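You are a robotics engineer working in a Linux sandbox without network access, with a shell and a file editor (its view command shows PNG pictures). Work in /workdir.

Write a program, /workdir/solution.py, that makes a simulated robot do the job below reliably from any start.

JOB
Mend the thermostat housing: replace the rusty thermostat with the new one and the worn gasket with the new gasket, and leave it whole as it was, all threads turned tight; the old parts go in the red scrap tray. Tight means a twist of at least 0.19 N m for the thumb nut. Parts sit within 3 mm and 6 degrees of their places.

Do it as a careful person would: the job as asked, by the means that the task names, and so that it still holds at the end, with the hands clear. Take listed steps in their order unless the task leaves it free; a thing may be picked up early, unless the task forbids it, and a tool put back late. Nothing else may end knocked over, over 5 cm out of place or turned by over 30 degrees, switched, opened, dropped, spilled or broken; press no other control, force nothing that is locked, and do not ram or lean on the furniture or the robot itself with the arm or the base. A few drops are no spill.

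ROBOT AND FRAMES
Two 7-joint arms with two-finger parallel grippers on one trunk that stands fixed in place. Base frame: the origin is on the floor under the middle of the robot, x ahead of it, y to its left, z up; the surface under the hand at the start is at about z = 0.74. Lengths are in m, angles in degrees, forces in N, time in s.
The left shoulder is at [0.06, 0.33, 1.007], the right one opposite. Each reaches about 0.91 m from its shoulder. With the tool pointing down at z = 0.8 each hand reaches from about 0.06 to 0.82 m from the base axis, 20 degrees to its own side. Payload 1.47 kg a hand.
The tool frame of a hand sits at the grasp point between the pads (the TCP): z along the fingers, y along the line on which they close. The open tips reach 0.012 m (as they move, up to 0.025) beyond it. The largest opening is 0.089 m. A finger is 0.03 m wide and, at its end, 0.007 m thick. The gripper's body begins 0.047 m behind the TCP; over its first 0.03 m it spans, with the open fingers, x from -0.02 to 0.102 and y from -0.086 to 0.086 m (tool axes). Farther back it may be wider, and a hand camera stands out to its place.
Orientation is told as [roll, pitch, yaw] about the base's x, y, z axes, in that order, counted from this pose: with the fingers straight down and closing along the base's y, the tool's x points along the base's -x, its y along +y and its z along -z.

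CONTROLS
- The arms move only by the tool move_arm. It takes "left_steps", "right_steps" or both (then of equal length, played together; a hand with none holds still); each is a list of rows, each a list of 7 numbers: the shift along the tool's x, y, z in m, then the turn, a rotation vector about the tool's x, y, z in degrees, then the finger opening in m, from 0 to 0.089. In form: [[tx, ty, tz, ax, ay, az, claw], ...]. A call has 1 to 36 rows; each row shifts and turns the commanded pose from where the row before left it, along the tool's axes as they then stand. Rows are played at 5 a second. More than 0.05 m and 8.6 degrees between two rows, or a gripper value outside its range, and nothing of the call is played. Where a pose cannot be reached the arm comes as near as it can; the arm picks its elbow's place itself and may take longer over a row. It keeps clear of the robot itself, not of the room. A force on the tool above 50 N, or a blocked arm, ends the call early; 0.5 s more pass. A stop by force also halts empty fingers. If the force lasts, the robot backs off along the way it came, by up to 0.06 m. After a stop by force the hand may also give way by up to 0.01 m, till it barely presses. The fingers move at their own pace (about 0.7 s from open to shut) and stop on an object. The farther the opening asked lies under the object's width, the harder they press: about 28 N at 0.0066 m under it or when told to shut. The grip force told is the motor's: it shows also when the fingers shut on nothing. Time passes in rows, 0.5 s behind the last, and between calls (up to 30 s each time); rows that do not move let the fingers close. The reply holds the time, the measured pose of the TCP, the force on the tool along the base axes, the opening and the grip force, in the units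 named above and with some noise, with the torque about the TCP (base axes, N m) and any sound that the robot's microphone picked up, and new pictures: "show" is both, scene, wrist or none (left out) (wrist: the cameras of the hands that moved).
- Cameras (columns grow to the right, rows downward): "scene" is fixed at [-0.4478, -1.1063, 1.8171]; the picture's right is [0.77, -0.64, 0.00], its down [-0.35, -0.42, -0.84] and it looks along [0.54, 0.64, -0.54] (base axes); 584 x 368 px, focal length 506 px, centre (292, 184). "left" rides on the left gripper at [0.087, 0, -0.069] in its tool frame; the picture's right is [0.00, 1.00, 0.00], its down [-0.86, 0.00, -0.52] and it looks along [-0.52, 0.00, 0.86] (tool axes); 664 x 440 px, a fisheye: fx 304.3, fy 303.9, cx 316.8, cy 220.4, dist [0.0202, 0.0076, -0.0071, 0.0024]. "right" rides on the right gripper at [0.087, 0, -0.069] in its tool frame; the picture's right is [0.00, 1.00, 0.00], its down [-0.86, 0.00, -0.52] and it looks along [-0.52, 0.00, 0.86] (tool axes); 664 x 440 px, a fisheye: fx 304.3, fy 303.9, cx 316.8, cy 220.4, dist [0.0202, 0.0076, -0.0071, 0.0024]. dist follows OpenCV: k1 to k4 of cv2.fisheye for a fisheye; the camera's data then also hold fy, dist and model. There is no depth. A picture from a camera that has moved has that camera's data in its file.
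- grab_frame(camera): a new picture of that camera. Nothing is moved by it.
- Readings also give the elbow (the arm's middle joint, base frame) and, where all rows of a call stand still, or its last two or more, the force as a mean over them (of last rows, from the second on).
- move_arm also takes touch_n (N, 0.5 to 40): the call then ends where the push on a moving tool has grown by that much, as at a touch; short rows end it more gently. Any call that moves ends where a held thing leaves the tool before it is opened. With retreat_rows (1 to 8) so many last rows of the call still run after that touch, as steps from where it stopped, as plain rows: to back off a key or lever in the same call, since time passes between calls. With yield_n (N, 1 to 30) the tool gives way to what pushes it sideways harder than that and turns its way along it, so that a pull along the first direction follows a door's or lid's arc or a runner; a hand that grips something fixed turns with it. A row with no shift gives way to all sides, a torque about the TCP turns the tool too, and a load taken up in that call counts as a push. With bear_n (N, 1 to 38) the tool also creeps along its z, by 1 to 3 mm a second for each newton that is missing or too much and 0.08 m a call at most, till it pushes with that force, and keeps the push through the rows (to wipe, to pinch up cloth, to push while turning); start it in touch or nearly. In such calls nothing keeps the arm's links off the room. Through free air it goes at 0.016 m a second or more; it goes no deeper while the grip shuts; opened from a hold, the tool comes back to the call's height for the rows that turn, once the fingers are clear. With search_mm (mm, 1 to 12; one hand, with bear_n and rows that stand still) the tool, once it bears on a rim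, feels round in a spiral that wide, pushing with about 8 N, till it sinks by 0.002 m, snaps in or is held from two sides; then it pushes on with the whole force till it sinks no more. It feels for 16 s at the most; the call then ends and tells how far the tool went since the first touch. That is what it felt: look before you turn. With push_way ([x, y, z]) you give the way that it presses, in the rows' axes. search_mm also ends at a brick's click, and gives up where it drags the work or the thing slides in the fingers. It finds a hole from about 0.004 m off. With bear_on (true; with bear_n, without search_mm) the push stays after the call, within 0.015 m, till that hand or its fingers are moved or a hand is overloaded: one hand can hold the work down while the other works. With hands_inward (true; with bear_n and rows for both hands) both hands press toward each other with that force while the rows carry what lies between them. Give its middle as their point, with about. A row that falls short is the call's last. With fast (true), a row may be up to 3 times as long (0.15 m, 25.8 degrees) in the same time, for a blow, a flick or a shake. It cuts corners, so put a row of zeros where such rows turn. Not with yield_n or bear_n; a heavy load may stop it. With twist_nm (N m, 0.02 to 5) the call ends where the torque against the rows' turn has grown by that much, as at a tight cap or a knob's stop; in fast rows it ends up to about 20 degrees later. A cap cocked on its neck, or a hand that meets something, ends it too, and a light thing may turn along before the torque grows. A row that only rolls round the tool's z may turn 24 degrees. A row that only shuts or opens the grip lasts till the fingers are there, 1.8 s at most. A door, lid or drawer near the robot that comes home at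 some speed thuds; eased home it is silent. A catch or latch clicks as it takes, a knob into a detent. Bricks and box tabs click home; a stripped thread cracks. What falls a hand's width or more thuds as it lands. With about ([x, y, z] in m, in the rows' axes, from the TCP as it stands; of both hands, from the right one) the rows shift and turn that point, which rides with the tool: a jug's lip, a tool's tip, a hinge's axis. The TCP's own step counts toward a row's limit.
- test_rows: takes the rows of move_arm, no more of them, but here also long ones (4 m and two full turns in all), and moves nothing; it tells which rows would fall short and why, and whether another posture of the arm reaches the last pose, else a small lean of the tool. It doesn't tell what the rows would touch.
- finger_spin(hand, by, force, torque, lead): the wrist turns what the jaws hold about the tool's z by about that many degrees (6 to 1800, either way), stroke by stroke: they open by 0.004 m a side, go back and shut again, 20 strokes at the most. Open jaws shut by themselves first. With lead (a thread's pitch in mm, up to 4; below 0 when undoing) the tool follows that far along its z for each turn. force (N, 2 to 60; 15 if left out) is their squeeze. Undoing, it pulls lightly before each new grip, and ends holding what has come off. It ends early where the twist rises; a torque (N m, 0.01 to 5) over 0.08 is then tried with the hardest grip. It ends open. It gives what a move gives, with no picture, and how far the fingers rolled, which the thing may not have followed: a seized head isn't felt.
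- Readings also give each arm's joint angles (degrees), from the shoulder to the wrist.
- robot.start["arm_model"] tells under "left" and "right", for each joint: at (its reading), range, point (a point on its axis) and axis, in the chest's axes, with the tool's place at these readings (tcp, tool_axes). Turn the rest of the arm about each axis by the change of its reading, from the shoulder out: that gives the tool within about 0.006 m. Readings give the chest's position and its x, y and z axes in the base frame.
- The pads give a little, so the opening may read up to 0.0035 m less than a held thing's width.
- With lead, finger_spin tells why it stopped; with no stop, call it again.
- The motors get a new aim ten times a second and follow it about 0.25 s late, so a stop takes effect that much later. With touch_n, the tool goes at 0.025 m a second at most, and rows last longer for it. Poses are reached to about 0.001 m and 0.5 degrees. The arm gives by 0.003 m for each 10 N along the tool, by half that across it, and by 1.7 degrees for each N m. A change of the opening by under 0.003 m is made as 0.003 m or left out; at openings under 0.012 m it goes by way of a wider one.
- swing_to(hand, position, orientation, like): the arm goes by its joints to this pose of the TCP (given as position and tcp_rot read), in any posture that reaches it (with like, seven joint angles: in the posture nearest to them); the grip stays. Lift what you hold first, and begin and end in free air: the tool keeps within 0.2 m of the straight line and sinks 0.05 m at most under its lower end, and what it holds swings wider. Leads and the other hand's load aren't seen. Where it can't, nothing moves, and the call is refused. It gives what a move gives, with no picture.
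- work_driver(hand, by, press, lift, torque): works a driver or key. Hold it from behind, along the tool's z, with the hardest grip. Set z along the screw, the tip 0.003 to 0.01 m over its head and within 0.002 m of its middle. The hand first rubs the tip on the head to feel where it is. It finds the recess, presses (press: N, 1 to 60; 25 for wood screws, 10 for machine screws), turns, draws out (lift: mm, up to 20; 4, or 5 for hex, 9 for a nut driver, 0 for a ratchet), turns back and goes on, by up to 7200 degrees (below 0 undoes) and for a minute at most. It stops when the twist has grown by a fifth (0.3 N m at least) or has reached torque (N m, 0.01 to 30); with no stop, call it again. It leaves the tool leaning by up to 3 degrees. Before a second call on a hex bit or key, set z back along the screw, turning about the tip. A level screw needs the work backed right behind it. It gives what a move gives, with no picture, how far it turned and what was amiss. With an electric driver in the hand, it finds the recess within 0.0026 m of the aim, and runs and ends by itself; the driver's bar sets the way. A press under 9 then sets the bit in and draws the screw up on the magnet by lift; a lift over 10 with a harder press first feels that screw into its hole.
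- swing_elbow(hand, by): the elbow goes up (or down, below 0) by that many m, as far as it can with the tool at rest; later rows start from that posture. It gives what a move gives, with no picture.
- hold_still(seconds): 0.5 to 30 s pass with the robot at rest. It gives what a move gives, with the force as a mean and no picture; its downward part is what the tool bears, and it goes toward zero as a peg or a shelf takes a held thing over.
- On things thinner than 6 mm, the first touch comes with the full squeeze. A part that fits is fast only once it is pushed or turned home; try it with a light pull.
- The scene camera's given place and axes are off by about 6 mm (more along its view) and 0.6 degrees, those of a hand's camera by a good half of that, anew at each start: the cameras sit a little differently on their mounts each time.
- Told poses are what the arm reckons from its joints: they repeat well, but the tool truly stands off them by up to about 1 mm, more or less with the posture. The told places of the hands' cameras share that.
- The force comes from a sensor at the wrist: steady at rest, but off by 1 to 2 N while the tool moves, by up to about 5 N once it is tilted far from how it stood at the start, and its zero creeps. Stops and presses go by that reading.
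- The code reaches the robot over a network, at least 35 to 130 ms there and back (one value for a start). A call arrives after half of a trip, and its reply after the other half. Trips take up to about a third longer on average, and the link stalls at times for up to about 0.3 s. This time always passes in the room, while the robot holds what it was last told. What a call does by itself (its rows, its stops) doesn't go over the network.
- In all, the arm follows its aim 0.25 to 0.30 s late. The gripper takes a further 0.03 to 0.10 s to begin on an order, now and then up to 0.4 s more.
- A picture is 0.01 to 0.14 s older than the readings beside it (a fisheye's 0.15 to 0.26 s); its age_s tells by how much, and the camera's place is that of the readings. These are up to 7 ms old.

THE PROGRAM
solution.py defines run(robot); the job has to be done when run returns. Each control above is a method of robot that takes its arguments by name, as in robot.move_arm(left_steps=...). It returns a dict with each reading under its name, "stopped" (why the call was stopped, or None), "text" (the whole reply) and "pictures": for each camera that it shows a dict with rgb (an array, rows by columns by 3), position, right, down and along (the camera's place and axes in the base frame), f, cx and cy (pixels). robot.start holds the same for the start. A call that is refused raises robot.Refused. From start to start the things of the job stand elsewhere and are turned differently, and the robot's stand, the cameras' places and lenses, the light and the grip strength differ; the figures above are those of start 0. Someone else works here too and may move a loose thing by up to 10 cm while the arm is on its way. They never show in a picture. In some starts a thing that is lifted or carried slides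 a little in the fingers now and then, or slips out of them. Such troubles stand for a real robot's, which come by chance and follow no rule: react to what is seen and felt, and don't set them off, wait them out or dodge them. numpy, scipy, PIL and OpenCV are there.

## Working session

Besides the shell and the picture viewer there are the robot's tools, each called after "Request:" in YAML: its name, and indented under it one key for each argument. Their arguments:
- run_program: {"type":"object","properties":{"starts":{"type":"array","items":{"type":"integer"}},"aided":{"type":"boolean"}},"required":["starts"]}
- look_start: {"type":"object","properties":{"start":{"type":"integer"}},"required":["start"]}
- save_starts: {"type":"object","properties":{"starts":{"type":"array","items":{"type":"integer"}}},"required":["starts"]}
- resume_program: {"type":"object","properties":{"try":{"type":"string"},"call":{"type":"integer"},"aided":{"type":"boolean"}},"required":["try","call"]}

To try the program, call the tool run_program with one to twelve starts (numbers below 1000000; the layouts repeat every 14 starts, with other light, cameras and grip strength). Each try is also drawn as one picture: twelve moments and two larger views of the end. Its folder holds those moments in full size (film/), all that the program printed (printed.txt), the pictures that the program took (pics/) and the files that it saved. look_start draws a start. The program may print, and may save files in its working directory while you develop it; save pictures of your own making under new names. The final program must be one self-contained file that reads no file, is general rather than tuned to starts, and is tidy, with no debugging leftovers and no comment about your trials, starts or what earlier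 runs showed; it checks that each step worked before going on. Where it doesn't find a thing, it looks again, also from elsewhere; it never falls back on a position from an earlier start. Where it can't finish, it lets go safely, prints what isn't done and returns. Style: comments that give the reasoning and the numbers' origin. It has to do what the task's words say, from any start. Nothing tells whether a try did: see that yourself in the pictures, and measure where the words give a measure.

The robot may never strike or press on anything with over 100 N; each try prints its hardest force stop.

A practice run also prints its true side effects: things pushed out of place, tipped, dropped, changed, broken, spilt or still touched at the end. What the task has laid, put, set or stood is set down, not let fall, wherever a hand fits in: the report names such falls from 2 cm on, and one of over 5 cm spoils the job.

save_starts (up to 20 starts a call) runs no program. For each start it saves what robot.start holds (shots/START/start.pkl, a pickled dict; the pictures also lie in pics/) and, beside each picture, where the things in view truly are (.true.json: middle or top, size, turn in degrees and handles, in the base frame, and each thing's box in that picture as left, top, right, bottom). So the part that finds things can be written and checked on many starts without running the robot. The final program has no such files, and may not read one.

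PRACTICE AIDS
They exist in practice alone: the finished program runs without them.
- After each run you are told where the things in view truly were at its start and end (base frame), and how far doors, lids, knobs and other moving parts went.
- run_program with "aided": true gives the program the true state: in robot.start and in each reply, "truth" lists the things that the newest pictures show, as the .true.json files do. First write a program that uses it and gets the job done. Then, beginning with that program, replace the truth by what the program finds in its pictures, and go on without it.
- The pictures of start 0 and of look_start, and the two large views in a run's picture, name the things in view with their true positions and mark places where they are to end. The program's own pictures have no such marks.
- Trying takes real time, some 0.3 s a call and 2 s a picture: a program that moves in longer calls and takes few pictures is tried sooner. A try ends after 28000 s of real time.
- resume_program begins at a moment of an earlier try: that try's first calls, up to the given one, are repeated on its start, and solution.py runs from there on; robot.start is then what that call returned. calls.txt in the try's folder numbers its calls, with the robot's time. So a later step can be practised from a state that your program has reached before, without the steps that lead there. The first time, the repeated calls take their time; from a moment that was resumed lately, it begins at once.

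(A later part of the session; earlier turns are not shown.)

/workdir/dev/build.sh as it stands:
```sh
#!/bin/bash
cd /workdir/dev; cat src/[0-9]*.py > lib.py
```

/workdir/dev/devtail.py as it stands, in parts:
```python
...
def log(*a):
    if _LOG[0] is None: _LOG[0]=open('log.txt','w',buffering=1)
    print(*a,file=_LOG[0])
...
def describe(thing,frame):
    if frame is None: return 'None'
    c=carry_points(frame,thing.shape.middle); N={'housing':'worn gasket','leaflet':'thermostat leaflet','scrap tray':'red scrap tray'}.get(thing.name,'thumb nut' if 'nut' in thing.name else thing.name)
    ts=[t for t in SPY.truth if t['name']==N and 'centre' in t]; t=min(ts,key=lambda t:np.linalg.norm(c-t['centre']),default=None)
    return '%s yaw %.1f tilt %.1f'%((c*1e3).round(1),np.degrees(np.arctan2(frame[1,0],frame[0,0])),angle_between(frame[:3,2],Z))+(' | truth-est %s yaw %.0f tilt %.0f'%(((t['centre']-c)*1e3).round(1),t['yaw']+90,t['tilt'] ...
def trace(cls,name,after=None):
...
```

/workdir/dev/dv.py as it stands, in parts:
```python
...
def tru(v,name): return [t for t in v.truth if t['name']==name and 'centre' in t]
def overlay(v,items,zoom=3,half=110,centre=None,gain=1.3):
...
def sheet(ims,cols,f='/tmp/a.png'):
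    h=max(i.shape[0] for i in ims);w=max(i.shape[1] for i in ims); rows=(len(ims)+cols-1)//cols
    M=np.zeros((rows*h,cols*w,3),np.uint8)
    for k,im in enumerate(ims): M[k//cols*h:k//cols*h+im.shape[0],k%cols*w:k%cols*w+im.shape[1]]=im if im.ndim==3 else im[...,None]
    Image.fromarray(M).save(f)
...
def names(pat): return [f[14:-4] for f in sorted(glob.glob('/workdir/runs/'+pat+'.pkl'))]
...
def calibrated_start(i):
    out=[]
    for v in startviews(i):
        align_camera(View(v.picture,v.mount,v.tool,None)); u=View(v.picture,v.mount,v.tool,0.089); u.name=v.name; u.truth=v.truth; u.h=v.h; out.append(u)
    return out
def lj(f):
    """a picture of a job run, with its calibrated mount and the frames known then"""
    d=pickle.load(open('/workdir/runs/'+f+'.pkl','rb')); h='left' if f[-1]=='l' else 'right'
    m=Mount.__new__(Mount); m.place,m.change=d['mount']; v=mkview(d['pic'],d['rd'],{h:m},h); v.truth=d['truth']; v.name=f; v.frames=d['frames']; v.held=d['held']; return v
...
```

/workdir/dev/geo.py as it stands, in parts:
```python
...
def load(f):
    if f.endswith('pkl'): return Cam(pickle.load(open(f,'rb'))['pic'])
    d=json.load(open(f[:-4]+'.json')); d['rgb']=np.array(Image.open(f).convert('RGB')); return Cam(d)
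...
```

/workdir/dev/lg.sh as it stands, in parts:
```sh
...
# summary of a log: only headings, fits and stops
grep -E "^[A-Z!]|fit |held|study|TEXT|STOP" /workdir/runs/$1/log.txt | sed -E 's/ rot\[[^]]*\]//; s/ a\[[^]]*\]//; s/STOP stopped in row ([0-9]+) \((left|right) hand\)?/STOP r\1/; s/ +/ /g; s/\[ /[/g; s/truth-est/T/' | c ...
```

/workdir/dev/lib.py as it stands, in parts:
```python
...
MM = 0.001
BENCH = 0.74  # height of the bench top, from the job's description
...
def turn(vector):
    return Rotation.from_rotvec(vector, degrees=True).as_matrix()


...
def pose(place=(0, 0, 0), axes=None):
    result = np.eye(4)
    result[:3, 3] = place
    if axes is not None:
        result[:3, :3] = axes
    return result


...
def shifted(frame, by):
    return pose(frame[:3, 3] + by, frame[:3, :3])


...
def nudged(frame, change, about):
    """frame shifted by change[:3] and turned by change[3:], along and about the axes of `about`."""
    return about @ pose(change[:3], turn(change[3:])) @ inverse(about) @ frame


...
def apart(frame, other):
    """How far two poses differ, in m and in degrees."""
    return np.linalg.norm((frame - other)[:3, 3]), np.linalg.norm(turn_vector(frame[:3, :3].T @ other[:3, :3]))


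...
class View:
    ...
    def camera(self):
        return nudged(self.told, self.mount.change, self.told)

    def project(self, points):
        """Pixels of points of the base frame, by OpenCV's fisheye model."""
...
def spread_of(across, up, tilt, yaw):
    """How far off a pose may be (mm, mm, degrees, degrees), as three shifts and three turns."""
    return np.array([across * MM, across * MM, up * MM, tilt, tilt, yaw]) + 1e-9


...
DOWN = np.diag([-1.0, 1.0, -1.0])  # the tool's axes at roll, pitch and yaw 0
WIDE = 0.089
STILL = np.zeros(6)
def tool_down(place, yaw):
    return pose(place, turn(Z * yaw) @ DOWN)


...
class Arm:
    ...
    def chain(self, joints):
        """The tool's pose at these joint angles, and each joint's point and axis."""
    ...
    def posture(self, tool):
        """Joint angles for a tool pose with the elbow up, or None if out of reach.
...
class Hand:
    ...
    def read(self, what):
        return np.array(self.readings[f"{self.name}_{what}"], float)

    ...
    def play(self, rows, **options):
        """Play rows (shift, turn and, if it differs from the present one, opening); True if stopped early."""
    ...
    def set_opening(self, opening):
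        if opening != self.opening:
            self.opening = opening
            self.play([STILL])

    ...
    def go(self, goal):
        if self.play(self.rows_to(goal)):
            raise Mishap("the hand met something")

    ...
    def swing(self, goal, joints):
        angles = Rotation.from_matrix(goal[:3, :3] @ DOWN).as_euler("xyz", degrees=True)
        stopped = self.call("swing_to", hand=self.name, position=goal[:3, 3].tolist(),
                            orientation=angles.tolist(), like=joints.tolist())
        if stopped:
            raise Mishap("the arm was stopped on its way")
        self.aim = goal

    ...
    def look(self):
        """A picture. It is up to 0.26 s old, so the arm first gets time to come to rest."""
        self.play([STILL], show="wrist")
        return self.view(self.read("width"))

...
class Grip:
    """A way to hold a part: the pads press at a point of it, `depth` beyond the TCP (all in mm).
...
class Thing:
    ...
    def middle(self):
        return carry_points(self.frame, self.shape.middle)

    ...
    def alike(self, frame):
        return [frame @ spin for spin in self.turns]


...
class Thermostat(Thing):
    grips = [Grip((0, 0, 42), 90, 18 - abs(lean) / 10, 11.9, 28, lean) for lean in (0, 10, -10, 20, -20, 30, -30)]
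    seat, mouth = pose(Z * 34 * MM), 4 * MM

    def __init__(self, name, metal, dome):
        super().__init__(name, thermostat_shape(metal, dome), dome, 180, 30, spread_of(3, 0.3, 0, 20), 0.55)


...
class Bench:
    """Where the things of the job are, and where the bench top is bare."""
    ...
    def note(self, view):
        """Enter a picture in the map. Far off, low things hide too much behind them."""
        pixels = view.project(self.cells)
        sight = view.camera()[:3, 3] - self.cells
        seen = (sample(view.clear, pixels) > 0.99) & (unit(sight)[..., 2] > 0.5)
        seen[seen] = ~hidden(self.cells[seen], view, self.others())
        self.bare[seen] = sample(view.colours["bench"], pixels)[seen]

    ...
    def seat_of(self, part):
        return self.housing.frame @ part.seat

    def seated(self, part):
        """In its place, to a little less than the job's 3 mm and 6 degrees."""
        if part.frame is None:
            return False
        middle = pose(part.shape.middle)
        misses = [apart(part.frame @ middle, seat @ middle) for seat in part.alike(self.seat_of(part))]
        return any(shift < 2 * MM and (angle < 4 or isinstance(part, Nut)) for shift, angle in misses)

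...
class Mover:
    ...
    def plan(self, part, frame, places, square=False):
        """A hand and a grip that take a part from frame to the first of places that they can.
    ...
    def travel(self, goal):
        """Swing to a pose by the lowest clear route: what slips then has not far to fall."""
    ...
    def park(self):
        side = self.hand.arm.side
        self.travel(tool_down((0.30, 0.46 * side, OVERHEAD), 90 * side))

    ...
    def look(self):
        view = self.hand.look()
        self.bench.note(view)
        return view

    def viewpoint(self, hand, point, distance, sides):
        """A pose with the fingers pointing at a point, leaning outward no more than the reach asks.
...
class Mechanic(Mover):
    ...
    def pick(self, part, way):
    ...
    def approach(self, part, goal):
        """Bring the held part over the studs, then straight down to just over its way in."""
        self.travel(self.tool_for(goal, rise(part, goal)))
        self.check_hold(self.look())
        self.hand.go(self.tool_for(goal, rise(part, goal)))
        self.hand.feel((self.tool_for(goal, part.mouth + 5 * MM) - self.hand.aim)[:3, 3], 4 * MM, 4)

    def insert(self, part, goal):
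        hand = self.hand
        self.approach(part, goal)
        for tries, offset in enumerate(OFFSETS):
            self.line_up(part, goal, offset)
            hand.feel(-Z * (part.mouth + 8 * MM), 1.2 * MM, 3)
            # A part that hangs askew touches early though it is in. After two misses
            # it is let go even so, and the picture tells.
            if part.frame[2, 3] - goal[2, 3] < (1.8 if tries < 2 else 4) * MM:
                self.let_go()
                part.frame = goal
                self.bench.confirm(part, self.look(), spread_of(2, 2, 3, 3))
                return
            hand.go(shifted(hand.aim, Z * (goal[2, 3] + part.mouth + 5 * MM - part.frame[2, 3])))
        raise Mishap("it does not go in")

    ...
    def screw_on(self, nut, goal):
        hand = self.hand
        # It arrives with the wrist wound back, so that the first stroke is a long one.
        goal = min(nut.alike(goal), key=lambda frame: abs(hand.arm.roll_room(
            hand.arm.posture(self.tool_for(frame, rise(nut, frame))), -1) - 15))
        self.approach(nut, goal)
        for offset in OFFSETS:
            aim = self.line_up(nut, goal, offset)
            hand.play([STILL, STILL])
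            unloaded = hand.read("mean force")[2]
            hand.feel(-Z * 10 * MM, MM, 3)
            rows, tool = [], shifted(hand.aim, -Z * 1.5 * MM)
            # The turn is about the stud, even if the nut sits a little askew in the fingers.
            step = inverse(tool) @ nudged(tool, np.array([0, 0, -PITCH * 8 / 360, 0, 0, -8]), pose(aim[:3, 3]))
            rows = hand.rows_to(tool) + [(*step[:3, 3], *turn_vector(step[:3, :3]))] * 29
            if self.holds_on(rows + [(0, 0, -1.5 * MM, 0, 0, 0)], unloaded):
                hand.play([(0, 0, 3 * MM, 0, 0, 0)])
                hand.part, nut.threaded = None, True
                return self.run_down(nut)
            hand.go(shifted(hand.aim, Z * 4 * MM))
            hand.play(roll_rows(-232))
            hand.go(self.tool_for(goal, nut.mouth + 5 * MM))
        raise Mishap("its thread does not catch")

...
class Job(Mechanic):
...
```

```bash
cd /workdir; sed -n '/^INSERT new gasket/,/^PICK left/p' runs/017_start7/log.txt | grep -E "fit new|fit water|touch|^[A-KM-Z!]" | cut -c1-150 | sed -E 's/ +/ /g; s/\[ /[/g; s/truth-est/T/; s/ a\[[^]]*\]//'| awk '!/fit / || (++k%2==1)' | head -70
```

```text
INSERT new gasket
 fit new gasket q0.71 l0.97 s0.83 [646.2 169.5 851.6] yaw 0.2 tilt 0.2 | T [-0.2 -0.5 0.4] yaw 180 tilt 1
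 240 453.6 l 4r d[-0.1 -0. 15.2] touch_n=4 -> [593.1 169.9 856.3] rot[0. 0. 179.4] w17.9 F[-0.1 -0.2 0.3] T-0.01 J7 16 
 fit new gasket q0.73 l0.97 s0.84 [645.6 169.6 836. ] yaw -0.4 tilt 0.3 | T [-0.6 -0.6 1. ] yaw 180 tilt 0
 246 460.3 l 25r d[-0.1 -0. 30. ] touch_n=3 -> [593.3 169.8 850.3] rot[0. 0.1 179.6] w17.9 F[-0.4 0.1 0.3] T0.04 J7 16 STOP stop
 fit new gasket q0.74 l0.97 s0.85 [645.5 169.3 836.9] yaw -0.3 tilt 0.2 | T [-0.5 -0.3 1.1] yaw 180 tilt 1
 250 465.3 l 26r d[-0.2 -0. 30. ] touch_n=3 -> [593.4 169.9 850.3] rot[-0.1 0.3 179.7] w17.9 F[-0.1 -0.2 -0.2] T0.00 J7 17 STOP stop
 fit new gasket q0.75 l0.97 s0.85 [645.6 169.7 836.9] yaw -0.1 tilt 0.3 | T [-0.6 0.3 1.1] yaw 180 tilt 1
 257 472.6 l 26r d[-0. 0. 30.] touch_n=3 -> [594.2 169.7 851.3] rot[-0.1 0.3 179.7] w17.9 F[-0.4 0.4 0. ] T-0.01 J7 17 STOP stoppe
 fit new gasket q0.74 l0.97 s0.84 [647.2 170.2 836.8] yaw -0.1 tilt 0.2 | T [-0.2 -0.2 1.2] yaw 180 tilt 1
 261 477.0 l 25r d[-0.2 -0. 30. ] touch_n=3 -> [594.2 170.8 851.4] rot[0.2 0.5 179.7] w17.9 F[-0.2 -0.1 0.3] T0.01 J7 16 STOP stop
 fit new gasket q0.74 l0.97 s0.85 [646.2 170.8 836.6] yaw -0.1 tilt 0.2 | T [-0.2 0.2 0.4] yaw 180 tilt 1
 268 487.9 l 26r d[-0.2 0.1 30. ] touch_n=3 -> [593.1 170.2 830.1] rot[0. 0.7 179.8] w17.9 F[-0.5 0.1 0.6] T0.00 J7 17 STOP stop
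 270 491.9 l 12r d[0. 0. -55.] touch_n=8 -> [592.5 170.3 885.4] rot[0.2 0.3 179.8] w30.4 F[0. 0.1 0.1] T-0.01 J7 16 
 fit new gasket q0.80 l0.96 s0.88 [645.4 170.2 809.7] yaw 0.0 tilt 0.1 | T [0.6 -0.2 0.3] yaw 180 tilt 0
PICK new gasket ('left', 0)
 fit new gasket q0.81 l0.97 s0.89 [645.5 170.3 809.6] yaw 0.0 tilt 0.4 | T [0.5 -0.3 0.4] yaw 180 tilt 0
 276 499.5 l 10r d[-0. 0.1 45. ] touch_n=5 -> [593.8 170.7 839.8] rot[-0.1 0.6 179.8] w30.4 F[-0.1 -0.4 0.1] T0.00 J7 17 
 277 501.3 l 6r d[-0. 0. 10.] touch_n=3 -> [593.6 170.2 829.6] rot[-0.1 0.6 179.8] w30.4 F[-0.1 0.3 0.4] T0.00 J7 17 
 279 505.0 l 11r d[0.3 -0. -42.7] touch_n=15 -> [593.6 170.1 872.4] rot[-0.1 0.5 179.8] w17.9 F[-0.2 -0.1 -0.1] T-0.01 J7 17 
INSERT new gasket
 fit new gasket q0.70 l0.97 s0.83 [645.7 172.9 851.7] yaw 0.5 tilt 0.9 | T [-0.7 -0.9 0.3] yaw 180 tilt 0
 283 509.0 l 4r d[-0.3 0. 15.3] touch_n=4 -> [592.8 172. 856.5] rot[-0.2 0.7 179.8] w17.9 F[-0.3 -0.1 0. ] T-0.01 J7 17 
 fit new gasket q0.73 l0.97 s0.84 [645. 172.1 836.5] yaw -0.0 tilt 0.5 | T [-0. -0.1 0.5] yaw 180 tilt 0
 289 519.3 l 26r d[-0.6 -0. 30. ] touch_n=3 -> [593.2 171. 829.6] rot[-0.3 1.2 180. ] w17.9 F[0.1 -0.1 0.9] T-0.01 J7 17 STOP sto
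 291 523.1 l 11r d[0. 0. -55.] touch_n=8 -> [592.6 171.1 884.3] rot[-0.2 1.2 180. ] w30.4 F[-0.4 -0.1 0. ] T-0.02 J7 17 
 fit new gasket q0.81 l0.95 s0.88 [645.2 171.2 809.7] yaw 0.2 tilt 0.1 | T [-0.2 -0.2 0.3] yaw 180 tilt 0
PICK water outlet ('left', 0)
 fit water outlet q0.54 l0.71 s0.62 [443.4 180.7 786.8] yaw 15.2 tilt 0.0 | T [0.6 0.3 0.2] yaw 15 tilt 0
 297 533.5 l 10r d[0. 0. 45.] touch_n=5 -> [443.4 181.2 815.1] rot[0. 0.2 15.2] w52.4 F[0. -0.4 0.6] T-0.01 J7 -143 
 298 535.3 l 6r d[0. 0. 10.] touch_n=3 -> [443.6 181. 804.8] rot[0. 0.2 15.1] w52.4 F[0.2 -0.1 0.5] T-0.01 J7 -143 
 300 539.8 l 14r d[0. 0. -55.] touch_n=15 -> [443.3 180.8 859.3] rot[0. 0.2 15.1] w33.8 F[-0.2 0.4 -2.4] T-0.01 J7 -144 
INSERT water outlet
 fit water outlet q0.95 l0.86 s0.90 [647.2 172.4 893.6] yaw 0.3 tilt 0.2 | T [0.8 -0.4 0.4] yaw 0 tilt 0
 304 544.8 l 4r d[0. 0. 14.8] touch_n=4 -> [648.8 171.9 895.2] rot[0. 0.1 0.2] w33.8 F[0.3 -0.2 -2.2] T0.00 J7 -164 
 fit water outlet q0.92 l0.83 s0.88 [647.8 172.4 877.2] yaw 0.4 tilt 0.2 | T [1.2 -0.4 -0.2] yaw 0 tilt 0
 310 554.5 l 22r d[0.1 0. 26. ] touch_n=3 -> [649.7 171. 872.8] rot[0. -0.2 0.1] w33.8 F[0. 0.1 -1.9] T-0.01 J7 -164 STOP stop
 312 558.3 l 11r d[-0. 0. -55.] touch_n=8 -> [649.3 170.8 927.8] rot[0. -0.2 0.1] w52.4 F[-0.1 0.1 0.2] T-0.02 J7 -164 
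 fit water outlet q0.51 l0.36 s0.43 [648.1 171.5 856.7] yaw 0.5 tilt 0.3 | T [1.9 -0.5 -1.7] yaw 0 tilt 0
PICK water outlet ('left', 0)
 fit water outlet q0.51 l0.49 s0.50 [649.5 171.2 855. ] yaw -0.1 tilt 0.1 | T [0.5 -0.2 0. ] yaw 0 tilt 0
 320 567.4 l 9r d[-0.2 -0.1 45. ] touch_n=5 -> [649.1 171.4 882.9] rot[0. -0.1 0.1] w52.4 F[0.4 -0.1 0. ] T-0.01 J7 -164 
 321 569.1 l 6r d[-0. -0. 10.] touch_n=3 -> [649.6 171.1 873.1] rot[0. -0.2 0.1] w52.4 F[-0.1 0. -0.1] T-0.01 J7 -164 
 323 572.9 l 10r d[0.1 0.1 -37.6] touch_n=15 -> [649.2 171. 911.1] rot[0. 0. 0.1] w33.8 F[0. -0.1 -2.6] T-0.01 J7 -164 
INSERT water outlet
 fit water outlet q0.95 l0.86 s0.90 [647.9 172.8 892.6] yaw 0.1 tilt 0.2 | T [1.1 -0.8 0.4] yaw 0 tilt 0
 327 576.8 l 4r d[0. 0. 14.8] touch_n=4 -> [648.5 172.5 894.8] rot[0. 0.1 0.1] w33.8 F[0.2 0. -1.9] T-0.01 J7 -165 
 fit water outlet q0.92 l0.82 s0.87 [648. 172.6 877.4] yaw 0.1 tilt 0.3 | T [1. -0.6 -0.4] yaw 0 tilt 0
 333 586.3 l 22r d[0.1 -0. 26. ] touch_n=3 -> [649.8 171. 873.1] rot[0. 0.1 0.1] w33.8 F[0. 0.1 -1.9] T-0.01 J7 -164 STOP stopped
 335 590.0 l 11r d[0. 0. -55.] touch_n=8 -> [649.7 171.2 928.2] rot[0. 0. 0.1] w52.4 F[-0.2 -0.1 0.1] T-0.02 J7 -164 
 fit water outlet q0.54 l0.34 s0.43 [647.8 171.5 857.3] yaw 0.7 tilt 0.5 | T [2.2 -0.5 -2.3] yaw 0 tilt 0
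PICK water outlet ('left', 0)
 fit water outlet q0.72 l0.41 s0.55 [654.9 170.7 854.7] yaw 0.4 tilt 5.9 | T [-4.9 0.3 0.3] yaw 0 tilt 0
 340 596.5 l 9r d[-0. 0. 45.] touch_n=5 -> [658.4 170.1 882.9] rot[0.6 5.9 0.2] w52.4 F[0. 0.2 0. ] T0.00 J7 -165 
 341 598.2 l 6r d[0. -0. 10.] touch_n=3 -> [657.7 170.3 872.3] rot[0.6 5.9 0.2] w52.4 F[-0.1 0.2 0.2] T-0.01 J7 -165 
 343 602.0 l 11r d[4.2 0.4 -41.1] touch_n=15 -> [657.5 170.1 913.9] rot[0.6 5.9 0.2] w33.8 F[0.5 -0.2 -2.4] T-0.02 J7 -165 
INSERT water outlet
 fit water outlet q0.53 l0.56 s0.55 [647.4 172. 892.1] yaw 0.4 tilt 0.3 | T [-4.4 -0. 0.9] yaw 0 tilt 6
 347 606.3 l 4r d[-1.6 -0.1 14.7] touch_n=4 -> [656.9 172.6 894.1] rot[0.3 6. 0.1] w33.8 F[0.2 -0.2 -2.2] T-0.02 J7 -166 
 fit water outlet q0.93 l0.83 s0.88 [648.2 172.7 877.1] yaw 0.2 tilt 0.4 | T [1.8 -0.7 0.9] yaw 0 tilt 0
 353 613.2 l 22r d[-2.8 -0.2 25.9] touch_n=3 -> [658.1 170.9 889.5] rot[0.7 6.1 0.2] w33.8 F[0.3 -0.2 -2. ] T-0.02 J7 -165 STOP stopped
 fit water outlet q0.90 l0.83 s0.87 [649.8 171.6 877.5] yaw 0.1 tilt 0.4 | T [1.2 0.4 0.5] yaw 0 tilt 0
 360 623.6 l 22r d[-2.8 -0.4 25.8] touch_n=3 -> [657.6 170.9 872.7] rot[0.7 6.2 0.2] w33.8 F[0.1 0. -1.4] T-0.01 J7 -165 STOP stopped
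 362 627.4 l 11r d[0. 0. -55.] touch_n=8 -> [663.1 170.1 926.9] rot[0.7 6.2 0.2] w51.3 F[-0.1 -0.3 -0.1] T-0.02 J7 -165 
 fit water outlet q0.51 l0.31 s0.40 [647.4 171.5 858. ] yaw -0.2 tilt 0.2 | T [2.6 -0.5 -3. ] yaw 0 tilt 0
PICK left thumb nut ('left', 0)
```

```bash
cd /workdir; sed -n '/^  220 /,/^  255 /p' runs/017_start13/log.txt | grep -vE "fit new|held" | cut -c1-150 | sed -E 's/ +/ /g; s/\[ /[/g; s/truth-est.*//; s/ w18.0.*J7 30//; s/: the force.*//; s/stopped in row/r/; s/\(right hand\)//'
```

```text
 220 429.1 r 4r d[-0.1 0.1 15.5] a[0. 0. 0.] touch_n=4 -> [593.2 -29.1 855.8] rot[-0.1 -0.1 -179.8] 
LINE_UP new gasket
 221 430.0 r 1r d[0. 0. 0.] a[0. 0. 0.] show=wrist -> [593.2 -29.1 856.3] rot[-0.1 -0.1 -179.8] 
 fit housing q0.50 l0.63 s0.57 [644.7 -31.2 782.4] yaw 0.1 tilt 0.1 | 
 222 431.2 r 2r d[-0.1 0.5 1.1] a[0.1 0.1 -0. ] -> [593.1 -29.3 855.1] rot[-0.5 0.4 -179.3] 
 223 433.1 r 26r d[-0.2 0.2 30. ] a[0. 0. 0.] touch_n=3 -> [593.7 -29.9 851.1] rot[-0.5 0.5 -179.4] STOP 
 224 433.9 r 1r d[0. -0. -5.4] a[0. 0. 0.] -> [592.5 -29.2 856.2] rot[-0.5 0.4 -179.3] w18.0 F[-0.3 -0.4 0.6] T-0.01 J7 29 
LINE_UP new gasket
 225 434.8 r 1r d[0. 0. 0.] a[0. 0. 0.] show=wrist -> [592.8 -29.2 856.5] rot[-0.6 0.4 -179.3] w18.0 F[-0.1 -0.4 0.3] m0.3 T-0.01 J7 29 
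 fit housing q0.59 l0.61 s0.60 [644.1 -31. 782.5] yaw 0.0 tilt 0.1 | 
 226 436.1 r 2r d[-1.3 -0.7 0.9] a[-0.1 -0.1 0.1] -> [591.6 -28.8 856.4] rot[0. 0.4 -179.8] 
 227 437.1 r 2r d[0.5 0.3 0.6] a[0.3 -0. -0.2] -> [592.5 -28.7 855.1] rot[-0.6 0.4 -179.3] 
 228 438.1 r 2r d[-0.1 0.3 -0.3] a[-0.2 -0. 0.2] -> [591.8 -29.2 855.4] rot[0. 0.3 -179.8] 
 229 439.2 r 2r d[0.4 0. -0.1] a[0.3 0.1 -0.2] -> [592.6 -29.1 855.3] rot[-0.6 0.4 -179.3] 
 230 441.1 r 26r d[-0.2 0.4 30. ] a[0. 0. 0.] touch_n=3 -> [593.3 -29.7 851.1] rot[-0.5 0.6 -179.5] STOP 
 231 441.9 r 1r d[0.1 -0. -5.3] a[0. 0. 0.] -> [592.9 -28.8 856.8] rot[-0.6 0. -179.5] 
LINE_UP new gasket
 232 442.8 r 1r d[0. 0. 0.] a[0. 0. 0.] show=wrist -> [592.9 -28.9 856.5] rot[-0.6 0. -179.4] 
 fit housing q0.61 l0.61 s0.61 [644.2 -30.8 782.5] yaw 0.0 tilt 0.1 | 
 233 444.0 r 2r d[0.2 -0.5 0.9] a[-0.1 -0.2 0.1] -> [592.9 -29. 855.4] rot[-0.6 0. -179.4] 
 234 445.1 r 2r d[0.4 0.1 -0.1] a[-0.2 0.3 0.1] -> [593. -29.1 855.5] rot[0. 0.5 -179.5] 
 235 446.1 r 2r d[0.4 0. -0. ] a[0.3 -0.1 0. ] -> [593.8 -29.1 855.6] rot[-0.5 0.5 -179.4] 
 236 448.0 r 26r d[-0.3 0.3 30. ] a[0. 0. 0.] touch_n=3 -> [593.5 -29.4 851.2] rot[-0.5 0.5 -179.5] STOP 
 237 448.9 r 1r d[0. -0. -5.3] a[0. 0. 0.] -> [593.5 -28.3 856.6] rot[-0.5 0.5 -179.4] 
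LINE_UP new gasket
 238 449.7 r 1r d[0. 0. 0.] a[0. 0. 0.] show=wrist -> [593.7 -28.4 856.5] rot[-0.5 0.5 -179.4] 
 fit housing q0.60 l0.61 s0.61 [644.3 -30.9 782.6] yaw -0.0 tilt 0.1 | 
 239 450.9 r 2r d[-0.8 -1.2 0.9] a[-0.1 -0.2 0.1] -> [592.4 -27.1 855.3] rot[-0.6 0. -180. ] 
 240 452.0 r 2r d[0.2 0.7 -0.3] a[-0.2 0.2 -0.3] -> [592.4 -28.4 856.3] rot[0. 0.4 -179.4] 
 241 453.0 r 2r d[0.2 -0.2 0.5] a[0.2 -0. 0.2] -> [593.5 -28.5 855.3] rot[-0.5 0.5 -179.4] 
 242 454.1 r 2r d[-0.6 -0.3 -0.2] a[-0.1 -0.1 0.2] -> [592.4 -28.5 855.2] rot[-0.5 0.4 -180. ] 
 243 456.0 r 26r d[-0.2 0.2 30. ] a[0. 0. 0.] touch_n=3 -> [592.8 -28. 852.2] rot[-0.5 0.4 -179.9] STOP 
 244 456.8 r 1r d[0. -0. -4.4] a[0. 0. 0.] -> [591.8 -28.2 856.3] rot[-0.5 0.2 -179.9] 
LINE_UP new gasket
 245 457.7 r 1r d[0. 0. 0.] a[0. 0. 0.] show=wrist -> [592.1 -28. 856.3] rot[-0.5 0.2 -179.9] 
 fit housing q0.57 l0.65 s0.61 [644.4 -31. 782.5] yaw 0.1 tilt 0.1 | 
 246 458.9 r 2r d[-1.1 1.5 1. ] a[-0.1 -0.1 -0.4] -> [591.3 -29.1 855.5] rot[-0.5 0.2 -179.4] 
 247 459.9 r 2r d[0.3 0.3 -0. ] a[-0.1 0.1 0.1] -> [592.1 -29.9 855. ] rot[-0.5 0.2 -179.4] 
 248 461.0 r 2r d[-0.3 -0.3 -0.4] a[-0.1 0.1 0.1] -> [592.1 -29.9 854.9] rot[0. 0.1 -179.9] 
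 249 462.0 r 2r d[-0.3 -0.3 -0.4] a[0.3 0.2 -0.2] -> [590.8 -28.8 855.8] rot[-0.4 0.6 -179.4] 
 250 464.0 r 26r d[-0.3 0.3 30. ] a[0. 0. 0.] touch_n=3 -> [591.5 -28.7 851.7] rot[-0.5 0.7 -179.4] STOP s
 251 464.9 r 1r d[0.1 -0. -4.5] a[0. 0. 0.] -> [591.3 -28.5 856. ] rot[-0.4 0.6 -179.4] 
LINE_UP new gasket
 252 465.7 r 1r d[0. 0. 0.] a[0. 0. 0.] show=wrist -> [591.3 -28.5 855.8] rot[-0.4 0.6 -179.4] 
 fit housing q0.51 l0.64 s0.57 [644.8 -30.8 782.5] yaw 0.1 tilt 0.1 | 
 253 467.0 r 2r d[1.6 1.8 0.7] a[-0.1 -0.4 0.2] -> [593.2 -30.7 855.6] rot[-0.5 0.1 -179.4] w18.0 F[-0.3 -0.5 0.3] T-0.01 J7 29 
 254 472.4 r 26r d[-0.1 0.2 30. ] a[0. 0. 0.] touch_n=3 -> [593.3 -30.6 830.1] rot[-0.5 0.1 -179.4] STOP s
 255 473.5 r 1r d[0. 0. 0.] a[0. 0. 0.] -> [593.3 -30.6 830. ] rot[-0.5 0.1 -179.4] w30.5 F[0. -0.6 0.5] m0.7 T0.00 J7 30 
```

```bash
cd /workdir/dev; cat > t24.py <<'E'
from dv import *
ims=[]
for pat in ('017_start12/19[2-9]*','017_start12/20*','015_start13/28*'):
    for n in names(pat):
        v=lj(n); t=tru(v,'new thermostat')
        if t:
            c=np.array(t[0]['centre']); d=np.linalg.norm(c-v.camera()[:3,3]); print(n,t[0],round(d,2))
            if d<0.36 and len(ims)<6: ims.append(overlay(v,[],5,40,v.project(c),1.4))
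sheet(ims,3)
E
python3 t24.py | cut -c1-220 | head -12
```

```text
017_start12/194l {'name': 'new thermostat', 'centre': [0.472, 0.042, 0.761], 'size': [0.054, 0.054, 0.047], 'yaw': -155.0, 'tilt': 59, 'foot_top_z': [0.721, 0.802]} 0.31
017_start12/196l {'name': 'new thermostat', 'centre': [0.472, 0.042, 0.761], 'size': [0.054, 0.054, 0.047], 'yaw': -155.0, 'tilt': 59, 'foot_top_z': [0.721, 0.802]} 0.29
017_start12/198l {'name': 'new thermostat', 'centre': [0.472, 0.042, 0.761], 'size': [0.054, 0.054, 0.047], 'yaw': -155.0, 'tilt': 59, 'foot_top_z': [0.721, 0.802]} 0.42
017_start12/200l {'name': 'new thermostat', 'centre': [0.472, 0.042, 0.761], 'size': [0.054, 0.054, 0.047], 'yaw': -155.0, 'tilt': 59, 'foot_top_z': [0.721, 0.802]} 0.36
017_start12/202l {'name': 'new thermostat', 'centre': [0.472, 0.042, 0.761], 'size': [0.054, 0.054, 0.047], 'yaw': -155.0, 'tilt': 59, 'foot_top_z': [0.721, 0.802]} 0.46
017_start12/205r {'name': 'new thermostat', 'centre': [0.472, 0.042, 0.761], 'size': [0.054, 0.054, 0.047], 'yaw': -155.0, 'tilt': 59, 'foot_top_z': [0.721, 0.802]} 0.54
017_start12/208l {'name': 'new thermostat', 'centre': [0.472, 0.042, 0.761], 'size': [0.054, 0.054, 0.047], 'yaw': -155.0, 'tilt': 59, 'foot_top_z': [0.721, 0.802]} 0.43
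015_start13/282l {'name': 'new thermostat', 'centre': [0.539, -0.062, 0.764], 'size': [0.054, 0.054, 0.047], 'yaw': -92.0, 'tilt': 129, 'foot_top_z': [0.72, 0.809]} 0.29
015_start13/284l {'name': 'new thermostat', 'centre': [0.539, -0.062, 0.764], 'size': [0.054, 0.054, 0.047], 'yaw': -92.0, 'tilt': 129, 'foot_top_z': [0.72, 0.809]} 0.31
015_start13/286l {'name': 'new thermostat', 'centre': [0.539, -0.062, 0.764], 'size': [0.054, 0.054, 0.047], 'yaw': -92.0, 'tilt': 129, 'foot_top_z': [0.72, 0.809]} 0.38
015_start13/288l {'name': 'new thermostat', 'centre': [0.539, -0.062, 0.764], 'size': [0.054, 0.054, 0.047], 'yaw': -92.0, 'tilt': 129, 'foot_top_z': [0.72, 0.809]} 0.45
```

View /tmp/a.png

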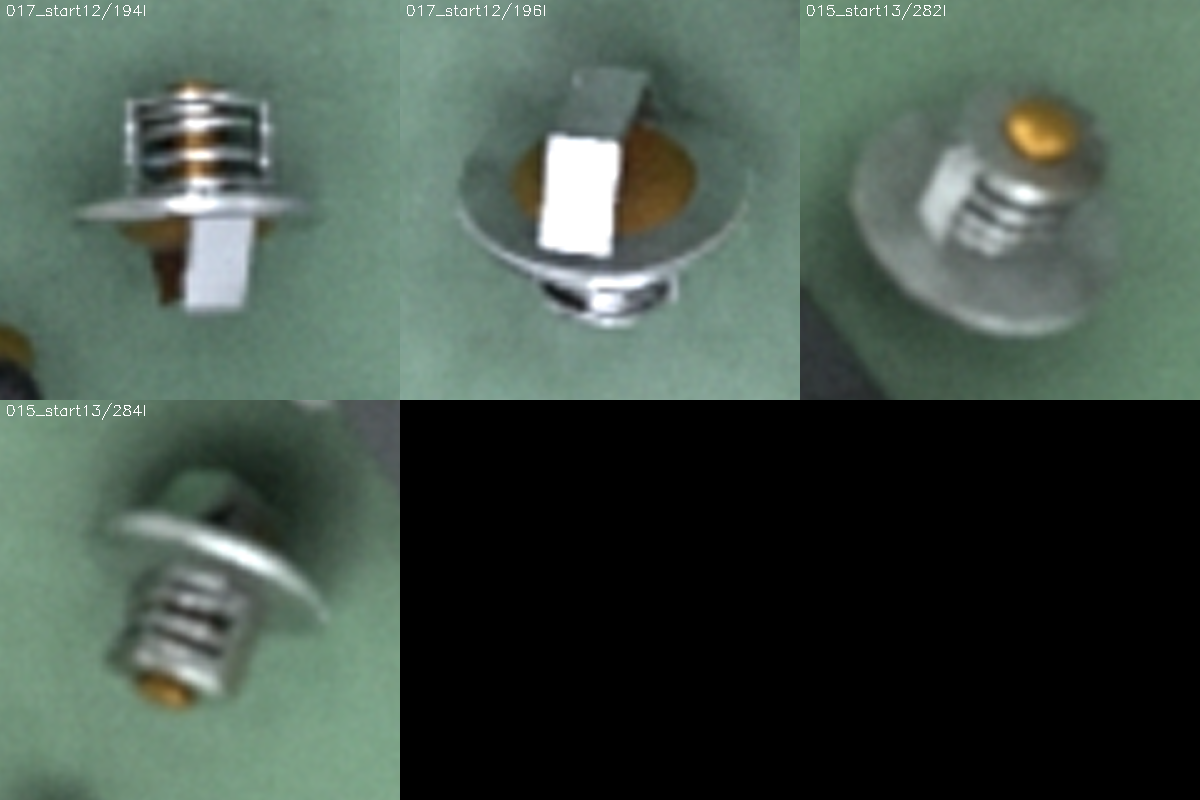

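```bash
cd /workdir/dev; python3 - <<'E'
def sub(f,a,b):
    s=open('src/'+f).read(); assert s.count(a)==1,(f,a,s.count(a)); open('src/'+f,'w').write(s.replace(a,b))
sub('50_job.py','''        """Bring the held part over the studs, then straight down to just over its way in."""
''','''        """Bring the held part over the studs, then straight down to just over its way in.

        It gives the seat as this arm reckons it, turned like goal."""
        goal = min(part.alike(self.bench.seat_of(part)), key=lambda seat: apart(seat, goal)[1])
''')
sub('50_job.py','''self.hand.aim)[:3, 3], 4 * MM, 4)
''','''self.hand.aim)[:3, 3], 4 * MM, 4)
        return goal
''')
sub('50_job.py','''        self.approach(part, goal)
''','''        goal = self.approach(part, goal)
''')
sub('50_job.py','''        self.approach(nut, goal)
''','''        goal = self.approach(nut, goal)
''')
sub('50_job.py','spread_of(2, 2, 3, 3))','spread_of(2, 0.3, 0, 2))')
sub('35_parts.py','''    grips = [Grip((0, 0, 42), 90, 18 - abs(lean) / 10, 11.9, 28, lean) for lean in (0, 10, -10, 20, -20, 30, -30)]
''','''    # It is held by its bridge, with the lower corners of the fingers just over the dome.
    grips = [Grip((0, 0, max(35, 33.5 + abs(lean) / 4)), 90, 25, 11.9, 28, lean)
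             for lean in (0, 10, -10, 20, -20, 30, -30)]
''')
E
cat > mkres.py <<'E'
"""mkres.py RUN_startN CALL script.py : solution.py = library + tracer + the job's state at that call + script(job)"""
import os,subprocess
subprocess.run('/workdir/dev/build.sh',cwd='/workdir/dev',shell=True)
from dv import *
import base64,zlib
run,call,script=sys.argv[1],int(sys.argv[2]),sys.argv[3]
st=int(run.split('start')[1]); chain=[(run,call)]
while os.path.exists(f'/workdir/runs/{chain[0][0]}/parent'): 
    p=open(f'/workdir/runs/{chain[0][0]}/parent').read().split(); chain.insert(0,(p[0],int(p[1])))
s=pickle.load(open(f'/workdir/shots/{st}/start.pkl','rb'))
b=Bench(); mounts={}; housing={'left':None,'right':None}; vs=calibrated_start(st)
for v in vs: mounts[v.h]=v.mount.change
views=[lj(n) for r,c in chain for n in names(r+'/[0-9]*') if int(n.split('/')[1][:-1])<=c]
for t in b.things: t.frame=views[0].frames.get(t.name)
for v in vs: b.note(v)
for v in views:
    for t in b.things: t.frame=v.frames.get(t.name)
    b.note(v); mounts[v.h]=v.mount.change; housing[v.h]=v.frames['housing']
nxt=[n for n in names(run+'/[0-9]*') if int(n.split('/')[1][:-1])>call]
frames=lj(nxt[0]).frames if nxt and len(sys.argv)>4 else v.frames
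start={k:x for k,x in s.items() if k not in('pictures','text','truth')}; start['pictures']={h:{'position':list(s['pictures'][h]['position'])} for h in('left','right')}
state=dict(start=start,mounts=mounts,housing=housing,frames=frames,bare=(b.bare*255).astype(np.uint8),hand=v.h,call=call)
blob=base64.b64encode(zlib.compress(pickle.dumps(state))).decode()
tail='''
import base64,zlib
STATE=pickle.loads(zlib.decompress(base64.b64decode(%r)))
def _run(robot):
    now=robot.start; robot.start=STATE['start']; robot.n=STATE['call']; job=Job(robot); b=job.bench; b.bare=STATE['bare']/255
    for t in b.things: t.frame=STATE['frames'].get(t.name)
    for h in job.hands:
        h.readings.update(now); h.mount.change=STATE['mounts'][h.name]; h.housing=STATE['housing'][h.name]; h.aim=h.tool(); h.opening=round(float(h.read('width')),3)
        if h.name==STATE['hand']: job.hand=h
    for n in b.nuts: n.threaded=n.tight=b.seated(n)
    open('parent','w').write(%r)
    script(job,b)
'''%(blob,f'{run} {call}')
open('/workdir/solution.py','w').write(open('/workdir/dev/lib.py').read()+open('/workdir/dev/devtail.py').read()+tail+open(script).read())
E
cat > e1.py <<'E'
def around(job,point,n=4,dist=0.10):
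    job.hand.set_opening(WIDE)
    for side in (0,90,-90,150)[:n]:
        tool=job.viewpoint(job.hand,np.array(point),dist,(side,side*0.8+10))
        if tool is not None: job.travel(tool); job.look()
def truth_of(name,near):
    return min([t for t in SPY.truth if t['name']==name and 'centre' in t],key=lambda t:np.linalg.norm(np.array(t['centre'])-near))
def drop(job,part,lean,height):
    way=job.plan(part,part.frame,[part.alike(part.frame)],True); job.pick(part,way); h=job.hand
    h.go(shifted(h.aim,Z*height)); h.go(nudged(h.aim,np.array([0,0,0,0,lean,0]),h.aim))
    p=part.middle(); h.part=None; h.set_opening(WIDE); h.play([STILL]*6); part.frame=None; p[2]=BENCH+0.02
    around(job,p,1,0.2); t=truth_of('thumb nut' if 'nut' in part.name else part.name,p); log('DROPPED',part.name,p,t); around(job,t['centre'],3,0.14)
def script(job,b):
    b.new_thermostat.frame=None
    around(job,[0.472,0.042,0.76])
    drop(job,b.nuts[0],0,0); drop(job,b.nuts[1],-25,0.02); drop(job,b.outlet,-40,0.04)
    # the right gripper seen from the left camera
    l,r=job.hands
    job.park(); job.hand=r
    for yaw,roll in((0,0),(90,0),(-90,0)):
        goal=tool_down((0.42,-0.12,0.92),yaw); job.hand=r; job.travel(goal)
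        job.hand=l
        if yaw==0:
            axes=turn(X*-75)@turn(Z*90)@DOWN
            for ax in (axes,turn(X*-75)@turn(Z*-90)@DOWN,turn(X*-75)@DOWN):
                cam=np.array([0.42,0.24,1.03]); tool=pose(cam-ax@np.array([0.087,0,-0.069]),ax); j=l.arm.posture(tool); log(tool[:3,3],j)
                if j is not None: l.swing(tool,j); break
        l.look()
E
python3 mkres.py 017_start12 192 e1.py; cd ..; python3 -c "import solution"; ls shots | tr '\n' ' '; sed -n 190,196p runs/017_start12/calls.txt | cut -c1-150
```

```text
0 1 10 11 12 13 2 3 4 5 6 7 8 9 190 369.1 s move_arm
191 371.5 s move_arm
192 372.9 s move_arm
193 374.2 s swing_to
194 375.1 s move_arm
195 379.9 s swing_to
196 380.7 s move_arm
```

Request:
resume_program:
  try: "runs/017_start12"
  call: 192
  aided: true

```text
start 12: the program ran to its end; ended at 529 s after 85 calls; force stops 0; side effects: none; picture: runs/018_start12/film.png
truly, at the start (base frame, m): new thermostat middle [0.449, 0.012, 0.763], turned -144.0 degrees; new gasket middle [0.802, -0.241, 0.757], turned 39.0 degrees; water outlet middle [0.7, 0.17, 0.855], turned -90.0 degrees; thumb nut middle [0.695, 0.224, 0.834], turned -90.0 degrees; thumb nut middle [0.695, 0.116, 0.834], turned -90.0 degrees; worn gasket middle [0.695, 0.17, 0.81], turned -90.0 degrees; red scrap tray top [0.643, 0.434, 0.744], turned -104.0 degrees; belt pulley middle [0.567, -0.23, 0.749], turned -92.0 degrees; drilled block middle [0.675, -0.04, 0.756], turned -90.0 degrees
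truly, at the end (base frame, m): new thermostat middle [0.472, 0.042, 0.761], turned -155.0 degrees; new gasket middle [0.802, -0.241, 0.757], turned 39.0 degrees; water outlet middle [0.635, 0.26, 0.783], turned -63.0 degrees; thumb nut middle [0.518, 0.27, 0.756], turned 8.0 degrees; thumb nut middle [0.527, 0.042, 0.756], turned 24.0 degrees; rusty thermostat middle [0.654, 0.358, 0.767], turned -74.0 degrees; worn gasket middle [0.65, 0.461, 0.75], turned -104.0 degrees; red scrap tray top [0.643, 0.434, 0.744], turned -104.0 degrees; belt pulley middle [0.567, -0.23, 0.749], turned -92.0 degrees; drilled block middle [0.675, -0.04, 0.756], turned -90.0 degrees; red scrap tray middle [0.643, 0.434, 0.752], turned -104.0 degrees; ribbed board middle [0.743, -0.203, 0.748], turned -73.0 degrees
```

```bash
cd /workdir/dev; grep -E "DROPPED|!!!|Error|^\[" ../runs/018_start12/log.txt | cut -c1-250; cat > t25.py <<'E'
from dv import *
N=names('018_start12/[0-9]*'); print([n[-4:] for n in N])
ims=[]
for n in N[:4]:
    v=lj(n); ims.append(overlay(v,[],2.5,60,v.project(np.array([0.472,0.042,0.761])),1.3))
for n in N[4:-3]:
    v=lj(n); t=[t for t in v.truth if 'centre' in t and t['name']=='water outlet' and t['tilt']>20]
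    if t: ims.append(overlay(v,[],1.25,120,v.project(np.array(t[0]['centre'])),1.3))
sheet(ims,4)
sheet([lj(n).picture['rgb'] for n in N[-3:]],2,'/tmp/b.png')
E
python3 t25.py
```

```text
DROPPED left thumb nut [0.52 0.27 0.76] {'name': 'thumb nut', 'centre': [0.518, 0.27, 0.756], 'size': [0.026, 0.026, 0.032], 'yaw': 8.0, 'tilt': 0, 'foot_top_z': [0.74, 0.772]}
DROPPED right thumb nut [0.53 0.04 0.76] {'name': 'thumb nut', 'centre': [0.527, 0.042, 0.756], 'size': [0.026, 0.026, 0.032], 'yaw': 24.0, 'tilt': 0, 'foot_top_z': [0.74, 0.772]}
DROPPED water outlet [0.54 0.17 0.76] {'name': 'water outlet', 'centre': [0.635, 0.26, 0.783], 'size': [0.138, 0.085, 0.095], 'yaw': -63.0, 'tilt': 78, 'foot_top_z': [0.707, 0.86]}
[0.42 0.2  0.93] [ -15.35    4.6     0.    141.48   69.03   85.87 -147.37]
['194l', '196l', '198l', '200l', '205l', '216l', '218l', '220l', '222l', '226l', '240l', '242l', '244l', '246l', '249l', '263l', '265l', '267l', '269l', '273l', '275l', '277l']
```

View /tmp/a.png

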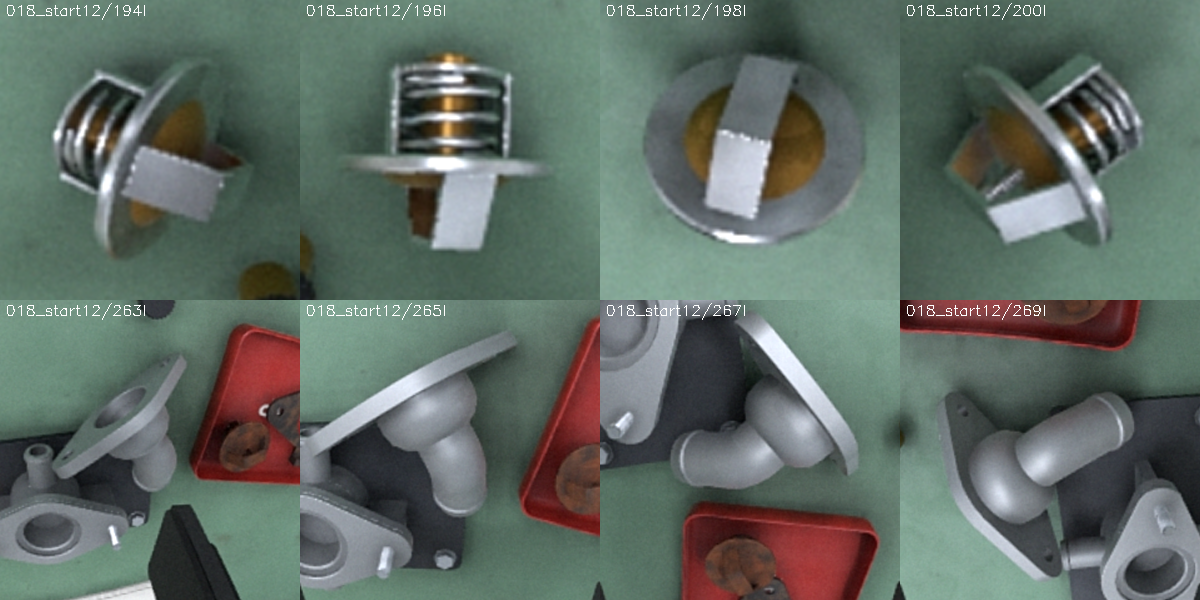

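View /tmp/b.png

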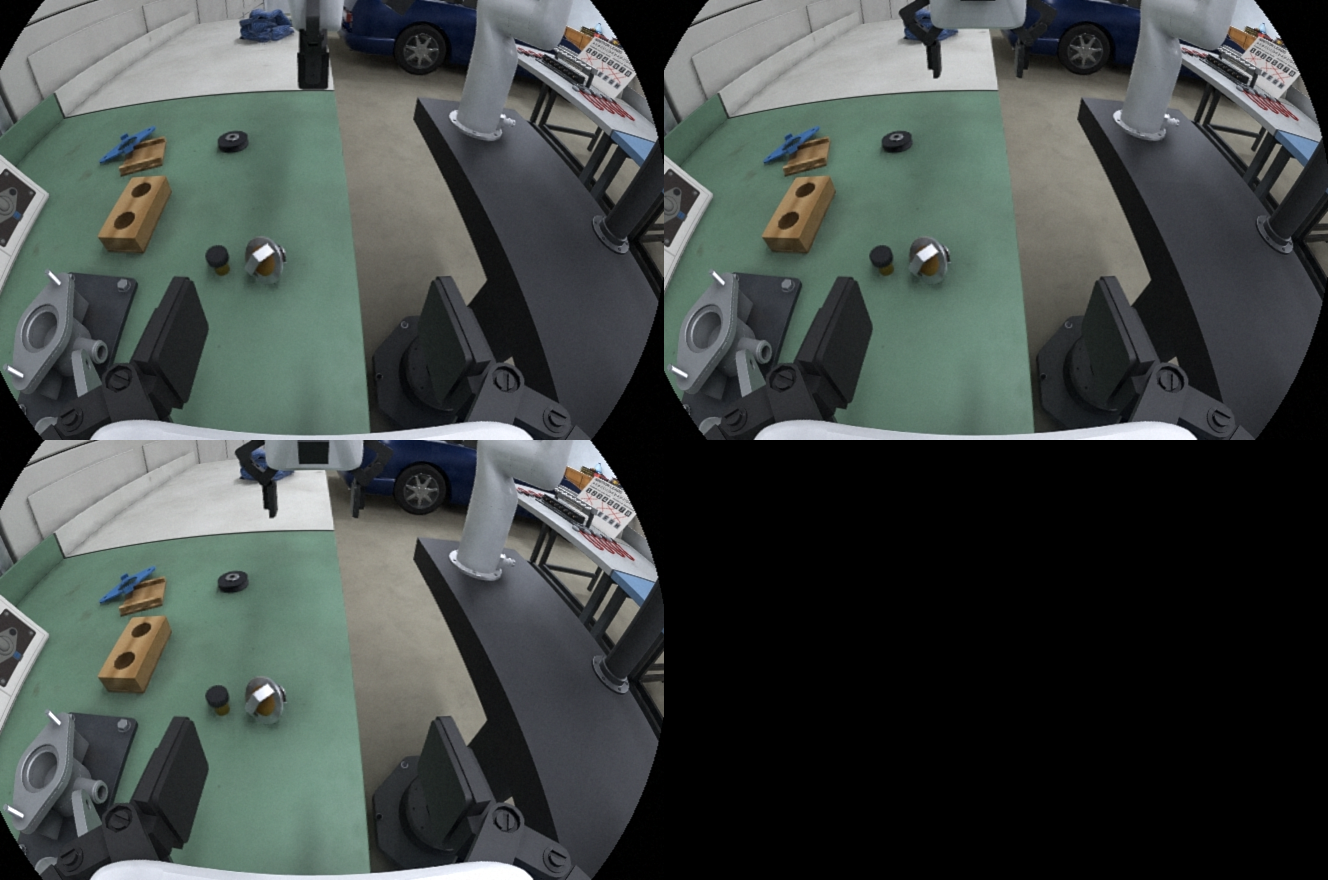

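```bash
cd /workdir/dev; cat > e2.py <<'E'
def script(job,b):
    b.new_thermostat.frame=None
    l,r=job.hands; l.set_opening(WIDE); job.park()
    for yaw,op in((0,0.089),(90,0.089),(-90,0.03),(45,0.03)):
        goal=tool_down((0.42,-0.10,0.90),yaw); job.hand=r; job.travel(goal); r.set_opening(op)
        job.hand=l
        if yaw==0:
            for ax in (turn(X*-115)@turn(Z*90)@DOWN,turn(X*-105)@turn(Z*90)@DOWN,turn(X*-60)@turn(Z*-90)@DOWN):
                cam=np.array([0.42,0.22,1.03]); tool=pose(cam-ax@np.array([0.087,0,-0.069]),ax); j=l.arm.posture(tool); log(tool[:3,3],j)
                if j is not None: l.swing(tool,j); break
        l.play([STILL],show='wrist')
E
python3 mkres.py 017_start12 192 e2.py
```

```text
(no output)
```

Request:
resume_program:
  try: "runs/017_start12"
  call: 192
  aided: true

```text
start 12: the program ran to its end; ended at 377 s after 3 calls; force stops 0; side effects: none; picture: runs/019_start12/film.png
truly, at the start (base frame, m): new thermostat middle [0.449, 0.012, 0.763], turned -144.0 degrees; new gasket middle [0.802, -0.241, 0.757], turned 39.0 degrees; water outlet middle [0.7, 0.17, 0.855], turned -90.0 degrees; thumb nut middle [0.695, 0.224, 0.834], turned -90.0 degrees; thumb nut middle [0.695, 0.116, 0.834], turned -90.0 degrees; worn gasket middle [0.695, 0.17, 0.81], turned -90.0 degrees; red scrap tray top [0.643, 0.434, 0.744], turned -104.0 degrees; belt pulley middle [0.567, -0.23, 0.749], turned -92.0 degrees; drilled block middle [0.675, -0.04, 0.756], turned -90.0 degrees
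truly, at the end (base frame, m): new thermostat middle [0.472, 0.042, 0.761], turned -155.0 degrees; new gasket middle [0.802, -0.241, 0.757], turned 39.0 degrees; water outlet middle [0.534, 0.163, 0.787], turned -60.0 degrees; thumb nut middle [0.519, 0.27, 0.756], turned 12.0 degrees; thumb nut middle [0.539, 0.051, 0.756], turned 28.0 degrees; rusty thermostat middle [0.654, 0.358, 0.767], turned -74.0 degrees; worn gasket middle [0.65, 0.461, 0.75], turned -104.0 degrees; red scrap tray top [0.643, 0.434, 0.744], turned -104.0 degrees; belt pulley middle [0.567, -0.23, 0.749], turned -92.0 degrees; drilled block middle [0.675, -0.04, 0.756], turned -90.0 degrees; ribbed board middle [0.743, -0.203, 0.748], turned -73.0 degrees
Traceback (most recent call last):
  File "solution.py", line 1612, in run
    try: _run(SPY)
         ~~~~^^^^^
  File "solution.py", line 1626, in _run
    script(job,b)
    ~~~~~~^^^^^^^
  File "solution.py", line 1636, in script
    if j is not None: l.swing(tool,j); break
                      ~~~~~~~^^^^^^^^
  File "solution.py", line 759, in swing
    stopped = self.call("swing_to", hand=self.name, position=goal[:3, 3].tolist(),
  File "solution.py", line 702, in call
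    raise Mishap(f"a move was refused ({refusal})") from None
<run_path>.Mishap: a move was refused (it found no way there; nothing moved)
```

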